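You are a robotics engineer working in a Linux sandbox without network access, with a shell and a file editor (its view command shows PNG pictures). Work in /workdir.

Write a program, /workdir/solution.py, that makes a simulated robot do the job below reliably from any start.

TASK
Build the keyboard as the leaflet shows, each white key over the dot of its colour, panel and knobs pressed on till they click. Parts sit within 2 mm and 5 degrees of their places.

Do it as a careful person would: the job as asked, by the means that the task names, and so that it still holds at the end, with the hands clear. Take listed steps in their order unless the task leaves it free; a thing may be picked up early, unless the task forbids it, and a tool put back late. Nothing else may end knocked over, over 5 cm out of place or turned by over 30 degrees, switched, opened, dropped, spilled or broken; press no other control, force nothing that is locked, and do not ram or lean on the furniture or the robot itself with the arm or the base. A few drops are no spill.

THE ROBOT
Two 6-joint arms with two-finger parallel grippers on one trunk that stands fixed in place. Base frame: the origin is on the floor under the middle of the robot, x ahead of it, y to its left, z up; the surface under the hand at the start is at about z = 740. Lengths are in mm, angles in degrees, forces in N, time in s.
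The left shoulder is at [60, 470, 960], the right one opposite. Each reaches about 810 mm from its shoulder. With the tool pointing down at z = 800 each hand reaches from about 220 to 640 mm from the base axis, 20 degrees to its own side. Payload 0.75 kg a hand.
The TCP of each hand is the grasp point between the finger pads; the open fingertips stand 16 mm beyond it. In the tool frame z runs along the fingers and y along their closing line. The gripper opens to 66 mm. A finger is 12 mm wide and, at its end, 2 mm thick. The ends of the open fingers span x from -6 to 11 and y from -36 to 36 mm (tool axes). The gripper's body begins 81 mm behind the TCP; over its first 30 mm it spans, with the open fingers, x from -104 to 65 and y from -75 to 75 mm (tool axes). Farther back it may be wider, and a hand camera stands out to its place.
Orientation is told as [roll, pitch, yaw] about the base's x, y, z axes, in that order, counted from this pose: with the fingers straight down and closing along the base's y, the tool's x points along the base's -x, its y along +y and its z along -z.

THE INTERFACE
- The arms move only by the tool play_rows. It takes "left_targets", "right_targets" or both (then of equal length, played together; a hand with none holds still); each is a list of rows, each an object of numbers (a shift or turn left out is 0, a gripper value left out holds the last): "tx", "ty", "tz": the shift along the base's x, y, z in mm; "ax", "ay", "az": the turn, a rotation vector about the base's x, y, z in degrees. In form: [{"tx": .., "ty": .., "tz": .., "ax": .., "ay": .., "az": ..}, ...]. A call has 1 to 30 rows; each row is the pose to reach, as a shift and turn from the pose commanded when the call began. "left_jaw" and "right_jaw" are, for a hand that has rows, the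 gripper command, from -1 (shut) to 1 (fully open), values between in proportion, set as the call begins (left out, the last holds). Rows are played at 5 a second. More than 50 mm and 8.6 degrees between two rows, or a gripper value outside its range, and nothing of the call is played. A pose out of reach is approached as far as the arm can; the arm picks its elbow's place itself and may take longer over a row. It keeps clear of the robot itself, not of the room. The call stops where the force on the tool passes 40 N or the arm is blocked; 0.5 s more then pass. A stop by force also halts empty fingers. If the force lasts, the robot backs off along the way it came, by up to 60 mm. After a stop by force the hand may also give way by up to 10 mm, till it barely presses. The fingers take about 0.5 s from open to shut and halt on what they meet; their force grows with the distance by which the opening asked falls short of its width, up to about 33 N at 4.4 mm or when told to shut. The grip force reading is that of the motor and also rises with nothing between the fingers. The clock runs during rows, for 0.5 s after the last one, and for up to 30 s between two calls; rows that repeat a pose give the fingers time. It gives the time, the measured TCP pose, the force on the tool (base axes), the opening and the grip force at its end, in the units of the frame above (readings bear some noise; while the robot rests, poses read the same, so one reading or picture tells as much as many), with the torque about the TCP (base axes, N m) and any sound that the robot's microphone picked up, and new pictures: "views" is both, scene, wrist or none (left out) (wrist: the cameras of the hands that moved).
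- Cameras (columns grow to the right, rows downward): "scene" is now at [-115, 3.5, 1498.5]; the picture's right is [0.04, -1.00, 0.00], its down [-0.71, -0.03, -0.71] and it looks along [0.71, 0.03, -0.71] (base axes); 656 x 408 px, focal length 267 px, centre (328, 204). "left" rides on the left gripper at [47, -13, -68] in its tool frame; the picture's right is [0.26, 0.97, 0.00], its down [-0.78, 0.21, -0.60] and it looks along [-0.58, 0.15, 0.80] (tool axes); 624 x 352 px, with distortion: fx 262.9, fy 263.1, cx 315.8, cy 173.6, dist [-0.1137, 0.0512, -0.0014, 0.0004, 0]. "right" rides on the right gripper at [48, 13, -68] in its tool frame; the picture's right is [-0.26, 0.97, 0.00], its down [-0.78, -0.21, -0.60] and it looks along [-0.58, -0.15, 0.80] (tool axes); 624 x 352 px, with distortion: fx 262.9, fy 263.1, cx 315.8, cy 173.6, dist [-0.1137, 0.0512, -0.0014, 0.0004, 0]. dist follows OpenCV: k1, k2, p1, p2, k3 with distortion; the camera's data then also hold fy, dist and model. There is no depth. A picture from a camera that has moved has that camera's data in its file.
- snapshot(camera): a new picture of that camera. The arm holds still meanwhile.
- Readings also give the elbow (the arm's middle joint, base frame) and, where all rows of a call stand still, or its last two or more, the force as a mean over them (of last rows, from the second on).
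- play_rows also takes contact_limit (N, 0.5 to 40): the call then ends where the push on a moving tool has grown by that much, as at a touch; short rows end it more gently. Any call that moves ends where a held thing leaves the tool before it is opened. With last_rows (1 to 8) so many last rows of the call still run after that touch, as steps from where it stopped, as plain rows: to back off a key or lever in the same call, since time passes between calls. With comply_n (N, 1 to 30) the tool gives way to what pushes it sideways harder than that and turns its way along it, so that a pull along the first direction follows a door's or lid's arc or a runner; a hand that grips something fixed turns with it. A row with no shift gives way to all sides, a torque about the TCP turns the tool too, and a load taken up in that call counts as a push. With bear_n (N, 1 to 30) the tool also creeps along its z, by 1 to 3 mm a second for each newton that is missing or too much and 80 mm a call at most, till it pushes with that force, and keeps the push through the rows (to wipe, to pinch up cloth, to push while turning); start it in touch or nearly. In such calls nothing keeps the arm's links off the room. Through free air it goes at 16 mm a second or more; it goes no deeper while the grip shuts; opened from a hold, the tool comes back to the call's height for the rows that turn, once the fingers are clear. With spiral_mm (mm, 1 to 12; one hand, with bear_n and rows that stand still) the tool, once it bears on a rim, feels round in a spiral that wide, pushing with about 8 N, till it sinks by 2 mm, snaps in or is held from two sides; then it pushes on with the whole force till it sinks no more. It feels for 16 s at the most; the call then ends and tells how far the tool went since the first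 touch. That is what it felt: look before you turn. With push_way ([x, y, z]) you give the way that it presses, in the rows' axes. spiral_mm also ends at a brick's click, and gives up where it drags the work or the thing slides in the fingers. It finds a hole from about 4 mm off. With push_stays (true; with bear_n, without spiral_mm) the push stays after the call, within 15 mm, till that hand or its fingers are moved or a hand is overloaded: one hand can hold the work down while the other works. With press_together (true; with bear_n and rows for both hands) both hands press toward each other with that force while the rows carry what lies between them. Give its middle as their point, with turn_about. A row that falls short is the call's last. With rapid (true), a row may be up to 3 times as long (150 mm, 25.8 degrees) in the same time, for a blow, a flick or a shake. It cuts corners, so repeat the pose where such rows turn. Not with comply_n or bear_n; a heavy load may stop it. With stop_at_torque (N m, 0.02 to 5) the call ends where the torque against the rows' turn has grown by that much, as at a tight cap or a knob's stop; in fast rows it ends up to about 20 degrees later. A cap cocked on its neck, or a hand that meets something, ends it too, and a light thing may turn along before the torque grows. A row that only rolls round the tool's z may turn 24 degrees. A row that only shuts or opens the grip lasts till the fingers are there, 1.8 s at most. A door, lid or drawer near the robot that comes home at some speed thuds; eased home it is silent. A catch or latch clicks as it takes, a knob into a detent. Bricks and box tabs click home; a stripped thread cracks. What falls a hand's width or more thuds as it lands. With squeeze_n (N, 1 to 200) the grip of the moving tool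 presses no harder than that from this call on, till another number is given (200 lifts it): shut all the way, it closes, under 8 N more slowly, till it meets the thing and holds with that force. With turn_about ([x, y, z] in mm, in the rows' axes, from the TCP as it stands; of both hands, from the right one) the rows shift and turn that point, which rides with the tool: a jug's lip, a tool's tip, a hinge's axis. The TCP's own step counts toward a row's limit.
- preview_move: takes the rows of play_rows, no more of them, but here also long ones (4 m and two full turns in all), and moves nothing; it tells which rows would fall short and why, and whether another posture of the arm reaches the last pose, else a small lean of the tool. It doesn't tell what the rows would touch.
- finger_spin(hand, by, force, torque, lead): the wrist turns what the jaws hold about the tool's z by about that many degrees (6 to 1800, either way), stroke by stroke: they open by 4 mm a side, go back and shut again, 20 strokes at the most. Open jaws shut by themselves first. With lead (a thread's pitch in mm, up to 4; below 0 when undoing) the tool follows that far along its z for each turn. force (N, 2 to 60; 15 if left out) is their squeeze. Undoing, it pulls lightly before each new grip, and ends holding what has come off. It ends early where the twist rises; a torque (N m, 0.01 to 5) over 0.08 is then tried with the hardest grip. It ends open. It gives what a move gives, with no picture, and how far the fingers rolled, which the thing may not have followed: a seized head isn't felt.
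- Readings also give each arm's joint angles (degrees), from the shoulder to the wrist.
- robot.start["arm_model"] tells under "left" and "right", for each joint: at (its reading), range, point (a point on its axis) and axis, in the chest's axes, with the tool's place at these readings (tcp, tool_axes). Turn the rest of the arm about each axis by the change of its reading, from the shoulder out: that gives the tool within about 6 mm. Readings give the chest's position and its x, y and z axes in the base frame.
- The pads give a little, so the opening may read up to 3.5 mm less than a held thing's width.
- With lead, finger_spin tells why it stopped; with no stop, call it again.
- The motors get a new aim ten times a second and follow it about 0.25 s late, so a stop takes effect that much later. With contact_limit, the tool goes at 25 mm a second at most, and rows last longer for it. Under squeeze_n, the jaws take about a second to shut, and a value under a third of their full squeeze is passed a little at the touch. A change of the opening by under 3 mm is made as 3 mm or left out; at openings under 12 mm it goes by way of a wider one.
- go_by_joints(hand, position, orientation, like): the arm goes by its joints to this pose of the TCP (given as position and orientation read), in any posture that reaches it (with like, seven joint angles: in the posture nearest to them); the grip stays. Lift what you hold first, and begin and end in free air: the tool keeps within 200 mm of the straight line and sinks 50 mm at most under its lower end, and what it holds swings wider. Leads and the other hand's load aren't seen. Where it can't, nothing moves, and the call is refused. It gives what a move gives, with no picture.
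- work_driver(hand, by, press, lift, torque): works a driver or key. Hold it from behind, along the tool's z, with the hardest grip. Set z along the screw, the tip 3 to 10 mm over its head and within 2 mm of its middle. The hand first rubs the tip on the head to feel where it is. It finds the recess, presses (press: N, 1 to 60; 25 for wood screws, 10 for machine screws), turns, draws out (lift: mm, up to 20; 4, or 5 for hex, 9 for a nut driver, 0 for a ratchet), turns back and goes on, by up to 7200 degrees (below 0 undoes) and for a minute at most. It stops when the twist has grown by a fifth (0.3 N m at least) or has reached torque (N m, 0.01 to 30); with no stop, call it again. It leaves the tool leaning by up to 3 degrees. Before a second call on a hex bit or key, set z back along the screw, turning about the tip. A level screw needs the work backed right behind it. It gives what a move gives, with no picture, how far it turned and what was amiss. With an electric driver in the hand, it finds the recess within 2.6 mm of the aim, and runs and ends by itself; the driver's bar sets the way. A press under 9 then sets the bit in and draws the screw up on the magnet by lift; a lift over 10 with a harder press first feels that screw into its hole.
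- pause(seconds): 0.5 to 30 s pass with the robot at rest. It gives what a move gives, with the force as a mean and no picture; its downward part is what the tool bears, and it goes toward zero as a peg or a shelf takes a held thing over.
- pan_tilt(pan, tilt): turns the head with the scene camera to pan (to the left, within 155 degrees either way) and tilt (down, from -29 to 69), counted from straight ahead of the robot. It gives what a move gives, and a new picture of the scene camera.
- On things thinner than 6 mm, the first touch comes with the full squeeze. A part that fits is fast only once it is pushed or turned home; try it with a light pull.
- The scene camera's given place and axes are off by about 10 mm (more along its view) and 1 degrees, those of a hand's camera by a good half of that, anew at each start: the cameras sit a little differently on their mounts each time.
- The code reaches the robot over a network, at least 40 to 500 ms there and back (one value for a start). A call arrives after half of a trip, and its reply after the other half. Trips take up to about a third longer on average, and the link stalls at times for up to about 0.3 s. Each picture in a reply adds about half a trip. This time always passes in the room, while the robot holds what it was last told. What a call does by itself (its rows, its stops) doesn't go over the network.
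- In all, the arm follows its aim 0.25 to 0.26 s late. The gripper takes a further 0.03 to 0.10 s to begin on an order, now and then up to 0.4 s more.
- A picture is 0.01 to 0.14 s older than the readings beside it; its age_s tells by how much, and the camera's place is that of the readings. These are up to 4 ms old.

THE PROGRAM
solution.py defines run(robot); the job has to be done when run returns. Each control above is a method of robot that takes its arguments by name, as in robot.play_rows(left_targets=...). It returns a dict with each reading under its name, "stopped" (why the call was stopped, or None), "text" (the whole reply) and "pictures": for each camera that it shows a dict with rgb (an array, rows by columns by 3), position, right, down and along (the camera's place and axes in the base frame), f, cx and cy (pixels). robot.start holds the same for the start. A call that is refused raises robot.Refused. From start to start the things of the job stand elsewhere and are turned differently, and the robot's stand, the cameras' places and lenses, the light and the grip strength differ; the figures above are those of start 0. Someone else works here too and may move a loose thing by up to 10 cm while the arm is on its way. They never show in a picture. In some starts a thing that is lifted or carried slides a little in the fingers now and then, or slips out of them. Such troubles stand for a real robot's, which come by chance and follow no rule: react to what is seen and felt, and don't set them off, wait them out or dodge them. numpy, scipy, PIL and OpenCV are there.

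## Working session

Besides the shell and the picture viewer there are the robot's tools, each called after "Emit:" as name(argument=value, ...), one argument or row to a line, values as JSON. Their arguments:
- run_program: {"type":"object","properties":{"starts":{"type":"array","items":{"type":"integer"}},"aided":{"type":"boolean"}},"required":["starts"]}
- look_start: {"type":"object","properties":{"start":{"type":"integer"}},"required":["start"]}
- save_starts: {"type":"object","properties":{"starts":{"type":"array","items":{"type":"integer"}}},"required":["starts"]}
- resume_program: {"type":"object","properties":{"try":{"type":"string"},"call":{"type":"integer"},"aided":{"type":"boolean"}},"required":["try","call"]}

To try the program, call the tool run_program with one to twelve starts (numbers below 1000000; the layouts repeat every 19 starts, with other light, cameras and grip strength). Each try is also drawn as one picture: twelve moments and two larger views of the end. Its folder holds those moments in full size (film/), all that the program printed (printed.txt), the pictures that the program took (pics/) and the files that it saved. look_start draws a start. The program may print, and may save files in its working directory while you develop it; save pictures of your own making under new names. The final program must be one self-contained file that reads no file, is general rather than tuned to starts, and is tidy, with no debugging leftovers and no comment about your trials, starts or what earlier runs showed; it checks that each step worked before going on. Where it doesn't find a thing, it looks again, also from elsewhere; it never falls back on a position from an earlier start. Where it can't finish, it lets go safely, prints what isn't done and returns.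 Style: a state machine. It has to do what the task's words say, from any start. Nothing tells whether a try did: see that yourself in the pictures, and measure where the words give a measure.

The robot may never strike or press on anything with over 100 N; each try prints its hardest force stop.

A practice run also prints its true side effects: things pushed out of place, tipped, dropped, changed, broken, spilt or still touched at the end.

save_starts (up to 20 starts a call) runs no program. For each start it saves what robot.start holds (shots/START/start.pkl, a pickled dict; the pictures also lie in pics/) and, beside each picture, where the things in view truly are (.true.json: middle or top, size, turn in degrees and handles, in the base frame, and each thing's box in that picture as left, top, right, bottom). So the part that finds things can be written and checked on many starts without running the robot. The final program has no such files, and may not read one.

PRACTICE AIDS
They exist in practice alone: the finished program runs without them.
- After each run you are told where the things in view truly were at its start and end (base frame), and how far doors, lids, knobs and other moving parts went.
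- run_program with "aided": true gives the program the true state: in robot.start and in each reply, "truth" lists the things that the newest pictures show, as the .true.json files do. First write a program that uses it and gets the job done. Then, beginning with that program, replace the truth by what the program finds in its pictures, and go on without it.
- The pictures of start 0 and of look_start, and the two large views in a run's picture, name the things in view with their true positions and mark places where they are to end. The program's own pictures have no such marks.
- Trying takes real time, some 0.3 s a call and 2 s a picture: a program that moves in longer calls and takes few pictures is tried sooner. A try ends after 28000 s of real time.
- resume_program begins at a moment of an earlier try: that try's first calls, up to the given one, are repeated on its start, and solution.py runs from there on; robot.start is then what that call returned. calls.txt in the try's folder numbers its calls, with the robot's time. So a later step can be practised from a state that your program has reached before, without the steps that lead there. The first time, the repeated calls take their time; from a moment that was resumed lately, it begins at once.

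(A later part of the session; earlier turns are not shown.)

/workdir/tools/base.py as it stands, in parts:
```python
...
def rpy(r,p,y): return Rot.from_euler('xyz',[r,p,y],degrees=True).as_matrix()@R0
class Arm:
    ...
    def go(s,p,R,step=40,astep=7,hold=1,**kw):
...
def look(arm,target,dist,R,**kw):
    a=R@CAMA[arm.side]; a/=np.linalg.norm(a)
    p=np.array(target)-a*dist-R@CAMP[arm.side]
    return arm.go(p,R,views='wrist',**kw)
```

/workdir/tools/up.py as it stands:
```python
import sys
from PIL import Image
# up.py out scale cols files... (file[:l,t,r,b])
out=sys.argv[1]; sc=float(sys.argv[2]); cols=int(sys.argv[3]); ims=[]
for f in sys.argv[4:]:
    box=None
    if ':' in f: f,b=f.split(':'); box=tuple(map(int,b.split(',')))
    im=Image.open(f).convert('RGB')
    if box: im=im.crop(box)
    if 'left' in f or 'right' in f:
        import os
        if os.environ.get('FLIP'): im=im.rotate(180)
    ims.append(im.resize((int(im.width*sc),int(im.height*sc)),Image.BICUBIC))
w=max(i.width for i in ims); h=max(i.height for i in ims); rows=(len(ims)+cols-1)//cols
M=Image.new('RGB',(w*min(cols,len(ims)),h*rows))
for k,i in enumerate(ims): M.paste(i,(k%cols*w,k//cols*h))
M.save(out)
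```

View /workdir/v/a.png

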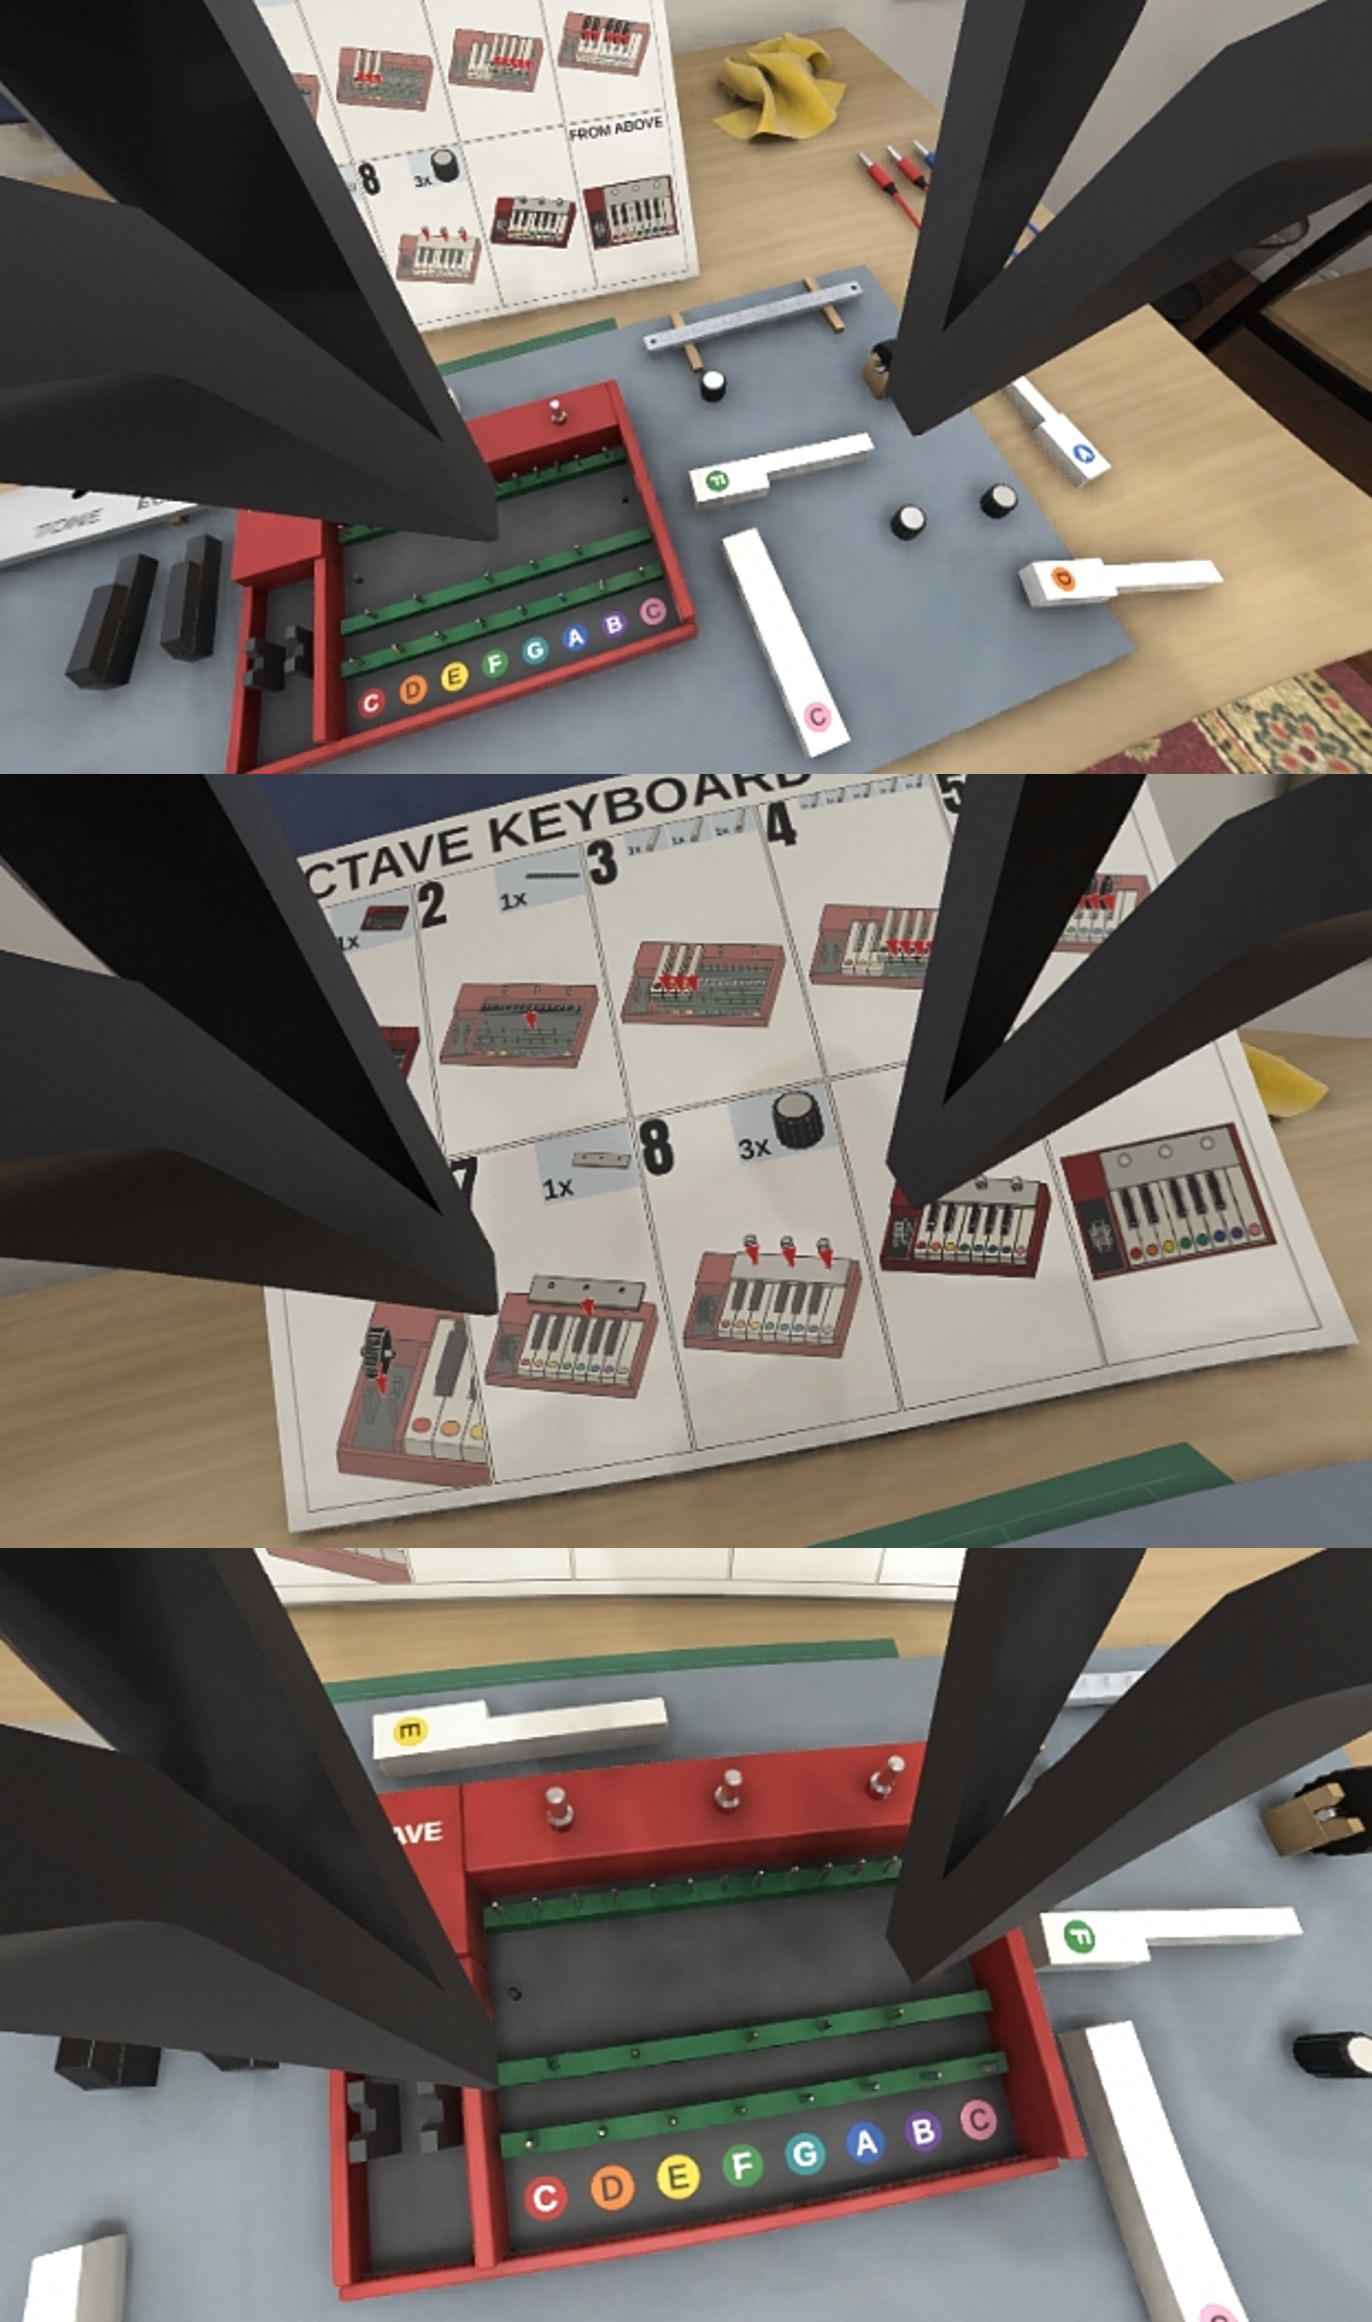

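```bash
cd /workdir; cat tools/base.py > solution.py; cat >> solution.py <<'E'
def run(robot):
    L=Arm(robot,'left'); Rr=Arm(robot,'right')
    log=[]
    def lk(a,t,d,R):
        r=look(a,t,d,R); log.append({k:v for k,v in r.items()}); print(len(log),r[a.side+'_position'],r[a.side+'_orientation'],r['stopped'])
    L.go([330,400,1000],rpy(0,0,0))
    for y in (10,-100,-200):
        lk(Rr,[790,y,900],170,rpy(0,-45,9))
        lk(Rr,[750,y,800],170,rpy(0,-35,9))
    Rr.go([500,-200,950],rpy(0,0,0))
    for t,d,o in [([470,-110,760],200,(0,0,0)),([470,-110,760],160,(0,0,0)),([440,-60,760],170,(0,0,0)),([440,-170,760],170,(0,0,0)),([440,-170,760],170,(0,25,0)),([440,-60,760],170,(0,25,0)),
        ([450,-110,760],260,(0,30,0)),([450,-110,760],200,(0,0,45)),([450,-110,760],200,(0,0,90)),([450,-110,760],200,(0,0,-45)),([450,-110,760],200,(0,0,-90)),
        ([530,-110,790],170,(0,0,0)),([530,-110,790],190,(0,-25,0)),([430,10,770],150,(0,0,0)),([430,10,770],150,(0,0,60)),([430,10,770],160,(0,30,0)),
        ([580,-360,765],170,(0,0,0)),([580,-360,765],170,(0,25,0)),([580,-360,765],170,(0,0,90)),([495,-430,771],160,(0,0,0)),([495,-430,771],160,(0,0,80)),([495,-430,771],160,(0,30,0)),([495,-430,771],160,(0,0,-80))]:
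        lk(Rr,t,d,rpy(*o))
    Rr.go([330,-400,1000],rpy(0,0,0))
    for t,d,o in [([577,140,765],200,(0,0,0)),([577,140,765],200,(0,30,0)),([577,140,765],200,(0,0,-80)),([487,76,765],160,(0,0,0)),([487,76,765],160,(0,0,-80)),([487,76,765],160,(0,30,0)),([350,130,760],170,(0,0,0)),([350,130,760],170,(0,0,-80))]:
        lk(L,t,d,rpy(*o))
    pickle.dump(log,open('log.pkl','wb'))
E
```

```text
(no output)
```

Emit:
run_program(
  starts=[0],
  aided=true,
)

```text
start 0: the program ran to its end; ended at 107 s after 40 calls; force stops 0; side effects: none; picture: runs/004_start0/film.png
truly, at the start (base frame, mm): red dot piano key middle [355.0, 170.0, 757.0], turned -93.0 degrees; black piano key middle [487.0, 55.0, 762.0], turned -88.0 degrees; orange dot piano key middle [312.0, -494.0, 755.0], turned 165.0 degrees; black piano key middle [487.0, 98.0, 762.0], turned -92.0 degrees; yellow dot piano key middle [583.0, -58.0, 757.0], turned -178.0 degrees; green dot piano key middle [450.0, -325.0, 757.0], turned 174.0 degrees; black piano key middle [356.0, 261.0, 762.0], turned -55.0 degrees; teal dot piano key middle [470.0, 326.0, 748.0], turned -6.0 degrees; black piano key middle [498.0, 225.0, 762.0], turned -110.0 degrees; blue dot piano key middle [438.0, -526.0, 748.0], turned -85.0 degrees; black piano key middle [338.0, 332.0, 753.0], turned 62.0 degrees; purple dot piano key middle [337.0, 104.0, 757.0], turned -85.0 degrees; pink dot piano key middle [355.0, -280.0, 757.0], turned -89.0 degrees; contact strip middle [580.0, -360.0, 761.0], turned -90.0 degrees; modulation wheel middle [495.0, -430.0, 771.0], turned -90.0 degrees; control panel middle [577.0, 140.0, 761.0], turned -90.0 degrees
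truly, at the end (base frame, mm): red dot piano key middle [355.0, 170.0, 757.0], turned -93.0 degrees; black piano key middle [487.0, 55.0, 762.0], turned -88.0 degrees; orange dot piano key middle [312.0, -494.0, 755.0], turned 165.0 degrees; black piano key middle [487.0, 98.0, 762.0], turned -92.0 degrees; yellow dot piano key middle [583.0, -58.0, 757.0], turned -178.0 degrees; green dot piano key middle [450.0, -325.0, 757.0], turned 174.0 degrees; black piano key middle [356.0, 261.0, 762.0], turned -55.0 degrees; teal dot piano key middle [470.0, 326.0, 748.0], turned -6.0 degrees; black piano key middle [498.0, 225.0, 762.0], turned -110.0 degrees; blue dot piano key middle [438.0, -526.0, 748.0], turned -85.0 degrees; black piano key middle [338.0, 332.0, 753.0], turned 62.0 degrees; purple dot piano key middle [345.0, 52.0, 757.0], turned -82.0 degrees; pink dot piano key middle [355.0, -280.0, 757.0], turned -89.0 degrees; contact strip middle [580.0, -360.0, 761.0], turned -90.0 degrees; modulation wheel middle [495.0, -430.0, 771.0], turned -90.0 degrees; control panel middle [577.0, 140.0, 761.0], turned -90.0 degrees
1 [594.3, -63.6, 948.3] [1.1, -30.8, 6.0] None
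2 [554.5, -68.1, 841.3] [-0.9, -19.8, 6.8] None
3 [595.2, -175.5, 928.8] [0.1, -29.1, 6.5] None
4 [558.8, -177.5, 873.6] [0.6, -21.7, 6.1] None
5 [593.8, -273.5, 933.5] [0.5, -29.3, 6.1] None
6 [557.8, -276.2, 872.5] [1.0, -21.6, 5.9] None
7 [294.2, -169.2, 900.2] [-1.0, 12.7, -2.7] None
8 [311.7, -176.6, 865.1] [-1.6, 13.4, -2.9] None
9 [279.6, -126.3, 870.9] [-1.5, 13.1, -2.8] None
10 [278.1, -232.8, 866.8] [-2.4, 14.5, -3.1] None
11 [310.7, -233.5, 888.1] [-2.8, 38.3, -3.6] None
12 [309.7, -125.8, 886.2] [-2.8, 38.2, -3.7] None
13 [320.4, -158.9, 959.8] [-5.5, 44.7, -5.5] None
14 [278.9, -219.5, 888.5] [-1.0, 15.1, 42.0] None
15 [320.9, -251.6, 887.5] [0.8, 14.7, 87.2] None
16 [305.6, -125.1, 893.4] [-1.8, 12.7, -47.7] None
17 [352.1, -119.4, 893.1] [-1.9, 12.2, -92.7] None
18 [366.1, -173.1, 900.4] [-1.1, 13.7, -2.9] None
19 [327.0, -171.6, 872.8] [-1.3, -10.4, -2.6] None
20 [279.7, -59.3, 864.3] [-1.5, 13.2, -3.1] None
21 [292.1, -95.8, 856.2] [-0.7, 14.7, 57.0] None
22 [309.0, -54.7, 885.1] [-3.8, 43.3, -4.4] None
23 [417.8, -421.1, 866.5] [-1.2, 15.3, -2.9] None
24 [451.0, -421.1, 890.2] [-2.8, 38.5, -3.5] None
25 [455.4, -483.3, 865.3] [1.4, 13.4, 87.6] None
26 [339.2, -492.9, 870.2] [-0.5, 14.8, -2.3] None
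27 [365.2, -544.9, 869.1] [1.0, 13.3, 77.4] None
28 [372.7, -492.7, 889.1] [-2.7, 43.5, -3.5] None
29 [386.4, -458.3, 868.7] [-2.6, 13.4, -82.7] None
30 [505.1, 126.1, 858.5] [-0.5, -0.1, 0.0] None
31 [520.3, 121.8, 866.0] [-0.7, 7.4, -0.1] None
32 [502.0, 206.7, 827.4] [-3.1, -21.2, -79.4] None
33 [397.8, 70.2, 810.8] [-0.4, -22.4, -0.1] None
34 [422.0, 123.9, 806.6] [-2.1, -21.9, -79.5] None
35 [434.6, 69.5, 824.2] [-0.3, 7.8, -0.2] None
36 [256.9, 123.0, 806.2] [0.7, -22.3, -0.3] None
37 [281.8, 184.3, 810.8] [-2.1, -21.5, -79.6] None
```

```bash
cd /workdir; ls runs/004_start0 runs/004_start0/pics | grep -v json | tr '\n' ' '; cat runs/004_start0/printed.txt
```

```text
runs/004_start0: calls.txt film film.png log.pkl pics printed.txt solution.py  runs/004_start0/pics: 000_left.png 000_right.png 000_scene.png 002_right.png 004_right.png 005_right.png 006_right.png 008_right.png 009_right.png 012_right.png 013_right.png 014_right.png 016_right.png 017_right.png 018_right.png 020_right.png 021_right.png 022_right.png 024_right.png 026_right.png 027_right.png 029_right.png 030_right.png 031_right.png 033_right.png 034_right.png 036_right.png 037_right.png 039_right.png 040_right.png 042_right.png 043_right.png 046_left.png 048_left.png 049_left.png 051_left.png 052_left.png 054_left.png 055_left.png 057_left.png 1 [594.3, -63.6, 948.3] [1.1, -30.8, 6.0] None
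2 [554.5, -68.1, 841.3] [-0.9, -19.8, 6.8] None
3 [595.2, -175.5, 928.8] [0.1, -29.1, 6.5] None
4 [558.8, -177.5, 873.6] [0.6, -21.7, 6.1] None
5 [593.8, -273.5, 933.5] [0.5, -29.3, 6.1] None
6 [557.8, -276.2, 872.5] [1.0, -21.6, 5.9] None
7 [294.2, -169.2, 900.2] [-1.0, 12.7, -2.7] None
8 [311.7, -176.6, 865.1] [-1.6, 13.4, -2.9] None
9 [279.6, -126.3, 870.9] [-1.5, 13.1, -2.8] None
10 [278.1, -232.8, 866.8] [-2.4, 14.5, -3.1] None
11 [310.7, -233.5, 888.1] [-2.8, 38.3, -3.6] None
12 [309.7, -125.8, 886.2] [-2.8, 38.2, -3.7] None
13 [320.4, -158.9, 959.8] [-5.5, 44.7, -5.5] None
14 [278.9, -219.5, 888.5] [-1.0, 15.1, 42.0] None
15 [320.9, -251.6, 887.5] [0.8, 14.7, 87.2] None
16 [305.6, -125.1, 893.4] [-1.8, 12.7, -47.7] None
17 [352.1, -119.4, 893.1] [-1.9, 12.2, -92.7] None
18 [366.1, -173.1, 900.4] [-1.1, 13.7, -2.9] None
19 [327.0, -171.6, 872.8] [-1.3, -10.4, -2.6] None
20 [279.7, -59.3, 864.3] [-1.5, 13.2, -3.1] None
21 [292.1, -95.8, 856.2] [-0.7, 14.7, 57.0] None
22 [309.0, -54.7, 885.1] [-3.8, 43.3, -4.4] None
23 [417.8, -421.1, 866.5] [-1.2, 15.3, -2.9] None
24 [451.0, -421.1, 890.2] [-2.8, 38.5, -3.5] None
25 [455.4, -483.3, 865.3] [1.4, 13.4, 87.6] None
26 [339.2, -492.9, 870.2] [-0.5, 14.8, -2.3] None
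27 [365.2, -544.9, 869.1] [1.0, 13.3, 77.4] None
28 [372.7, -492.7, 889.1] [-2.7, 43.5, -3.5] None
29 [386.4, -458.3, 868.7] [-2.6, 13.4, -82.7] None
30 [505.1, 126.1, 858.5] [-0.5, -0.1, 0.0] None
31 [520.3, 121.8, 866.0] [-0.7, 7.4, -0.1] None
32 [502.0, 206.7, 827.4] [-3.1, -21.2, -79.4] None
33 [397.8, 70.2, 810.8] [-0.4, -22.4, -0.1] None
34 [422.0, 123.9, 806.6] [-2.1, -21.9, -79.5] None
35 [434.6, 69.5, 824.2] [-0.3, 7.8, -0.2] None
36 [256.9, 123.0, 806.2] [0.7, -22.3, -0.3] None
37 [281.8, 184.3, 810.8] [-2.1, -21.5, -79.6] None
```

```bash
cd /workdir; python3 -c "
import pickle
L=pickle.load(open('runs/004_start0/log.pkl','rb'))
for i in (0,1,2,6,29,30,31): 
    print(i,[l for l in L[i]['text'].split('\n') if not l.startswith(('chest','head','left_e','right_e','left_ft','right_ft','left_w','right_w','left_f','right_f'))]); print([k for k in L[i] if not k.startswith(('left_','right_'))])
"; FLIP=1 python3 tools/up.py v/a.png 1.5 2 runs/004_start0/pics/00[2-9]_right.png
```

```text
0 ['t: 5.2', 'left_position: [329.1, 401.7, 1002.3]', 'left_orientation: [-0.6, 0.5, 0.0]', 'left_contact_force: [5.6, -1.9, 1.0]', 'left_joint angles: [13.8, -13.9, 0.0, 116.1, 0.7, 78.2, 13.6]', 'right_position: [594.3, -63.6, 948.3]', 'right_orientation: [1.1, -30.8, 6.0]', 'right_contact_force: [-3.9, -4.0, -0.7]', 'right_joint angles: [42.1, 61.8, 0.0, 14.6, -17.0, 77.9, 35.6]', 'right hand out of reach, approached as far as the arm can: row 9 (row 9: the arm is stretched; short by 27.0 mm and 3.0 degrees)', "right joints allow a turn about the tool's z of: [140.0, -210.0]"]
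['stopped', 'text', 't', 'right hand out of reach, approached as far as the arm can', "right joints allow a turn about the tool's z of", 'chest position', 'chest axes', 'head pan, tilt', 'truth', 'pictures']
1 ['t: 7.1', 'left_position: [328.9, 401.8, 1002.1]', 'left_orientation: [-0.6, 0.5, 0.0]', 'left_contact_force: [3.6, -2.3, 0.2]', 'left_joint angles: [13.7, -13.9, 0.0, 116.2, 0.7, 78.2, 13.6]', 'right_position: [554.5, -68.1, 841.3]', 'right_orientation: [-0.9, -19.8, 6.8]', 'right_contact_force: [7.8, 7.5, -0.9]', 'right_joint angles: [42.9, 57.9, 0.0, 39.7, -13.3, 67.3, 39.8]', "right joints allow a turn about the tool's z of: [130.0, -210.0]"]
['stopped', 'text', 't', "right joints allow a turn about the tool's z of", 'chest position', 'chest axes', 'head pan, tilt', 'truth', 'pictures']
2 ['t: 9.0', 'left_position: [328.7, 401.8, 1002.2]', 'left_orientation: [-0.6, 0.5, 0.1]', 'left_contact_force: [3.9, -1.6, 1.2]', 'left_joint angles: [13.7, -14.0, 0.0, 116.2, 0.7, 78.1, 13.6]', 'right_position: [595.2, -175.5, 928.8]', 'right_orientation: [0.1, -29.1, 6.5]', 'right_contact_force: [11.0, 7.3, 1.2]', 'right_joint angles: [32.8, 37.0, 0.0, 64.5, -15.5, 52.9, 32.8]', "right joints allow a turn about the tool's z of: [140.0, -200.0]"]
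['stopped', 'text', 't', "right joints allow a turn about the tool's z of", 'chest position', 'chest axes', 'head pan, tilt', 'truth', 'pictures']
6 ['t: 18.7', 'left_position: [328.3, 402.1, 1002.3]', 'left_orientation: [-0.7, 0.4, 0.1]', 'left_contact_force: [1.6, -1.2, -0.5]', 'left_joint angles: [13.7, -14.1, 0.0, 116.3, 0.8, 78.1, 13.6]', 'right_position: [294.2, -169.2, 900.2]', 'right_orientation: [-1.0, 12.7, -2.7]', 'right_contact_force: [1.6, 1.1, 3.6]', 'right_joint angles: [47.3, 16.7, 0.0, 100.1, 9.5, 72.5, 46.3]', "right joints allow a turn about the tool's z of: [120.0, -220.0]"]
['stopped', 'text', 't', "right joints allow a turn about the tool's z of", 'chest position', 'chest axes', 'head pan, tilt', 'truth', 'pictures']
29 ['t: 85.6', 'left_position: [505.1, 126.1, 858.5]', 'left_orientation: [-0.5, -0.1, 0.0]', 'left_contact_force: [-9.9, 8.2, -0.6]', 'left_joint angles: [37.6, 49.2, 0.0, 51.0, 0.4, 79.5, 37.5]', 'right_position: [220.7, -475.1, 1040.2]', 'right_orientation: [-0.7, 14.6, -3.4]', 'right_contact_force: [1.7, -1.0, -2.5]', 'right_joint angles: [-1.5, -28.0, 0.0, 121.7, -0.2, 100.9, 1.8]', "left joints allow a turn about the tool's z of: [210.0, -130.0]"]
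['stopped', 'text', 't', "left joints allow a turn about the tool's z of", 'chest position', 'chest axes', 'head pan, tilt', 'truth', 'pictures']
30 ['t: 87.0', 'left_position: [520.3, 121.8, 866.0]', 'left_orientation: [-0.7, 7.4, -0.1]', 'left_contact_force: [-3.2, 2.2, 0.7]', 'left_joint angles: [35.4, 67.6, 0.0, 13.9, 5.0, 104.2, 36.3]', 'left hand out of reach, approached as far as the arm can: row 2 (row 2: the arm is stretched; short by 8.0 mm and 4.0 degrees)', 'right_position: [220.7, -474.7, 1040.7]', 'right_orientation: [-0.7, 14.5, -3.2]', 'right_contact_force: [2.3, -1.0, -2.3]', 'right_joint angles: [-1.4, -28.1, 0.0, 121.7, -0.2, 100.9, 1.7]', "left joints allow a turn about the tool's z of: [210.0, -130.0]"]
['stopped', 'text', 't', 'left hand out of reach, approached as far as the arm can', "left joints allow a turn about the tool's z of", 'chest position', 'chest axes', 'head pan, tilt', 'truth', 'pictures']
31 ['t: 90.7', 'left_position: [502.0, 206.7, 827.4]', 'left_orientation: [-3.1, -21.2, -79.4]', 'left_contact_force: [8.4, -3.4, -2.2]', 'left_joint angles: [23.4, 35.5, 0.0, 85.8, 24.8, 51.8, -70.9]', 'right_position: [220.6, -474.6, 1041.1]', 'right_orientation: [-0.6, 14.3, -3.0]', 'right_contact_force: [2.3, 0.7, -2.3]', 'right_joint angles: [-1.3, -28.2, 0.0, 121.6, -0.2, 101.0, 1.5]', "left joints allow a turn about the tool's z of: [100.0, -240.0]"]
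['stopped', 'text', 't', "left joints allow a turn about the tool's z of", 'chest position', 'chest axes', 'head pan, tilt', 'truth', 'pictures']
```

View /workdir/v/a.png

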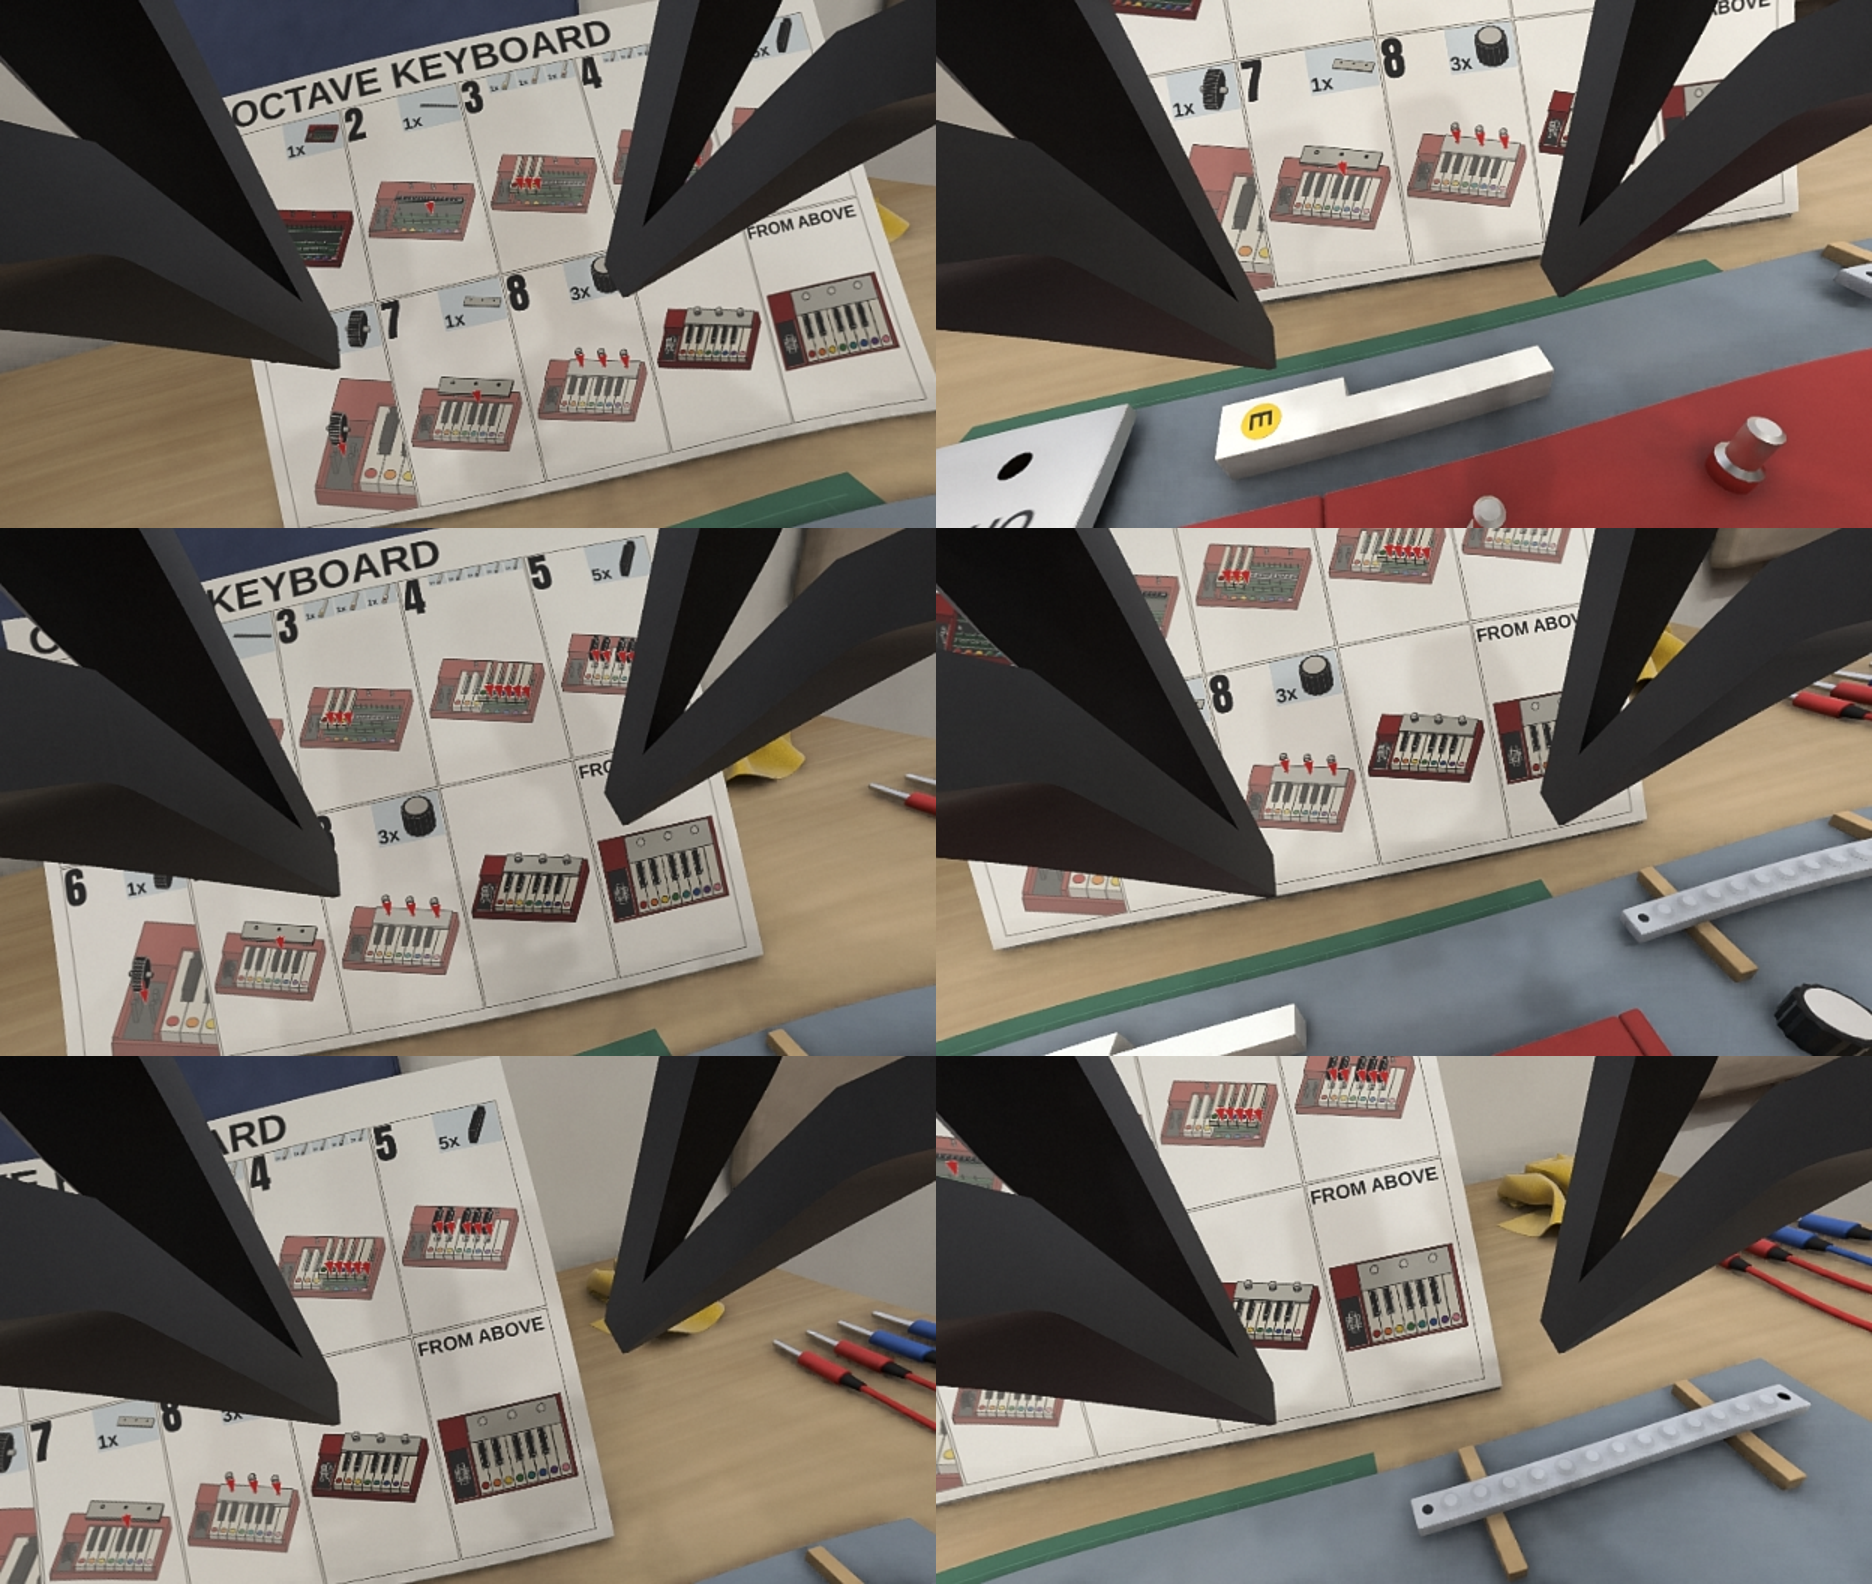

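```bash
cd /workdir; P=runs/004_start0/pics; FLIP=1 python3 tools/up.py v/a.png 1.5 2 $P/01[2-8]_right.png $P/02[0-1]_right.png;  FLIP=1 python3 tools/up.py v/b.png 1.5 2 $P/02[2-9]_right.png $P/03[0-1]_right.png; FLIP=1 python3 tools/up.py v/c.png 1.5 2 $P/03[3-9]_right.png $P/04*_right.png $P/046_left.png
```

```text
(no output)
```

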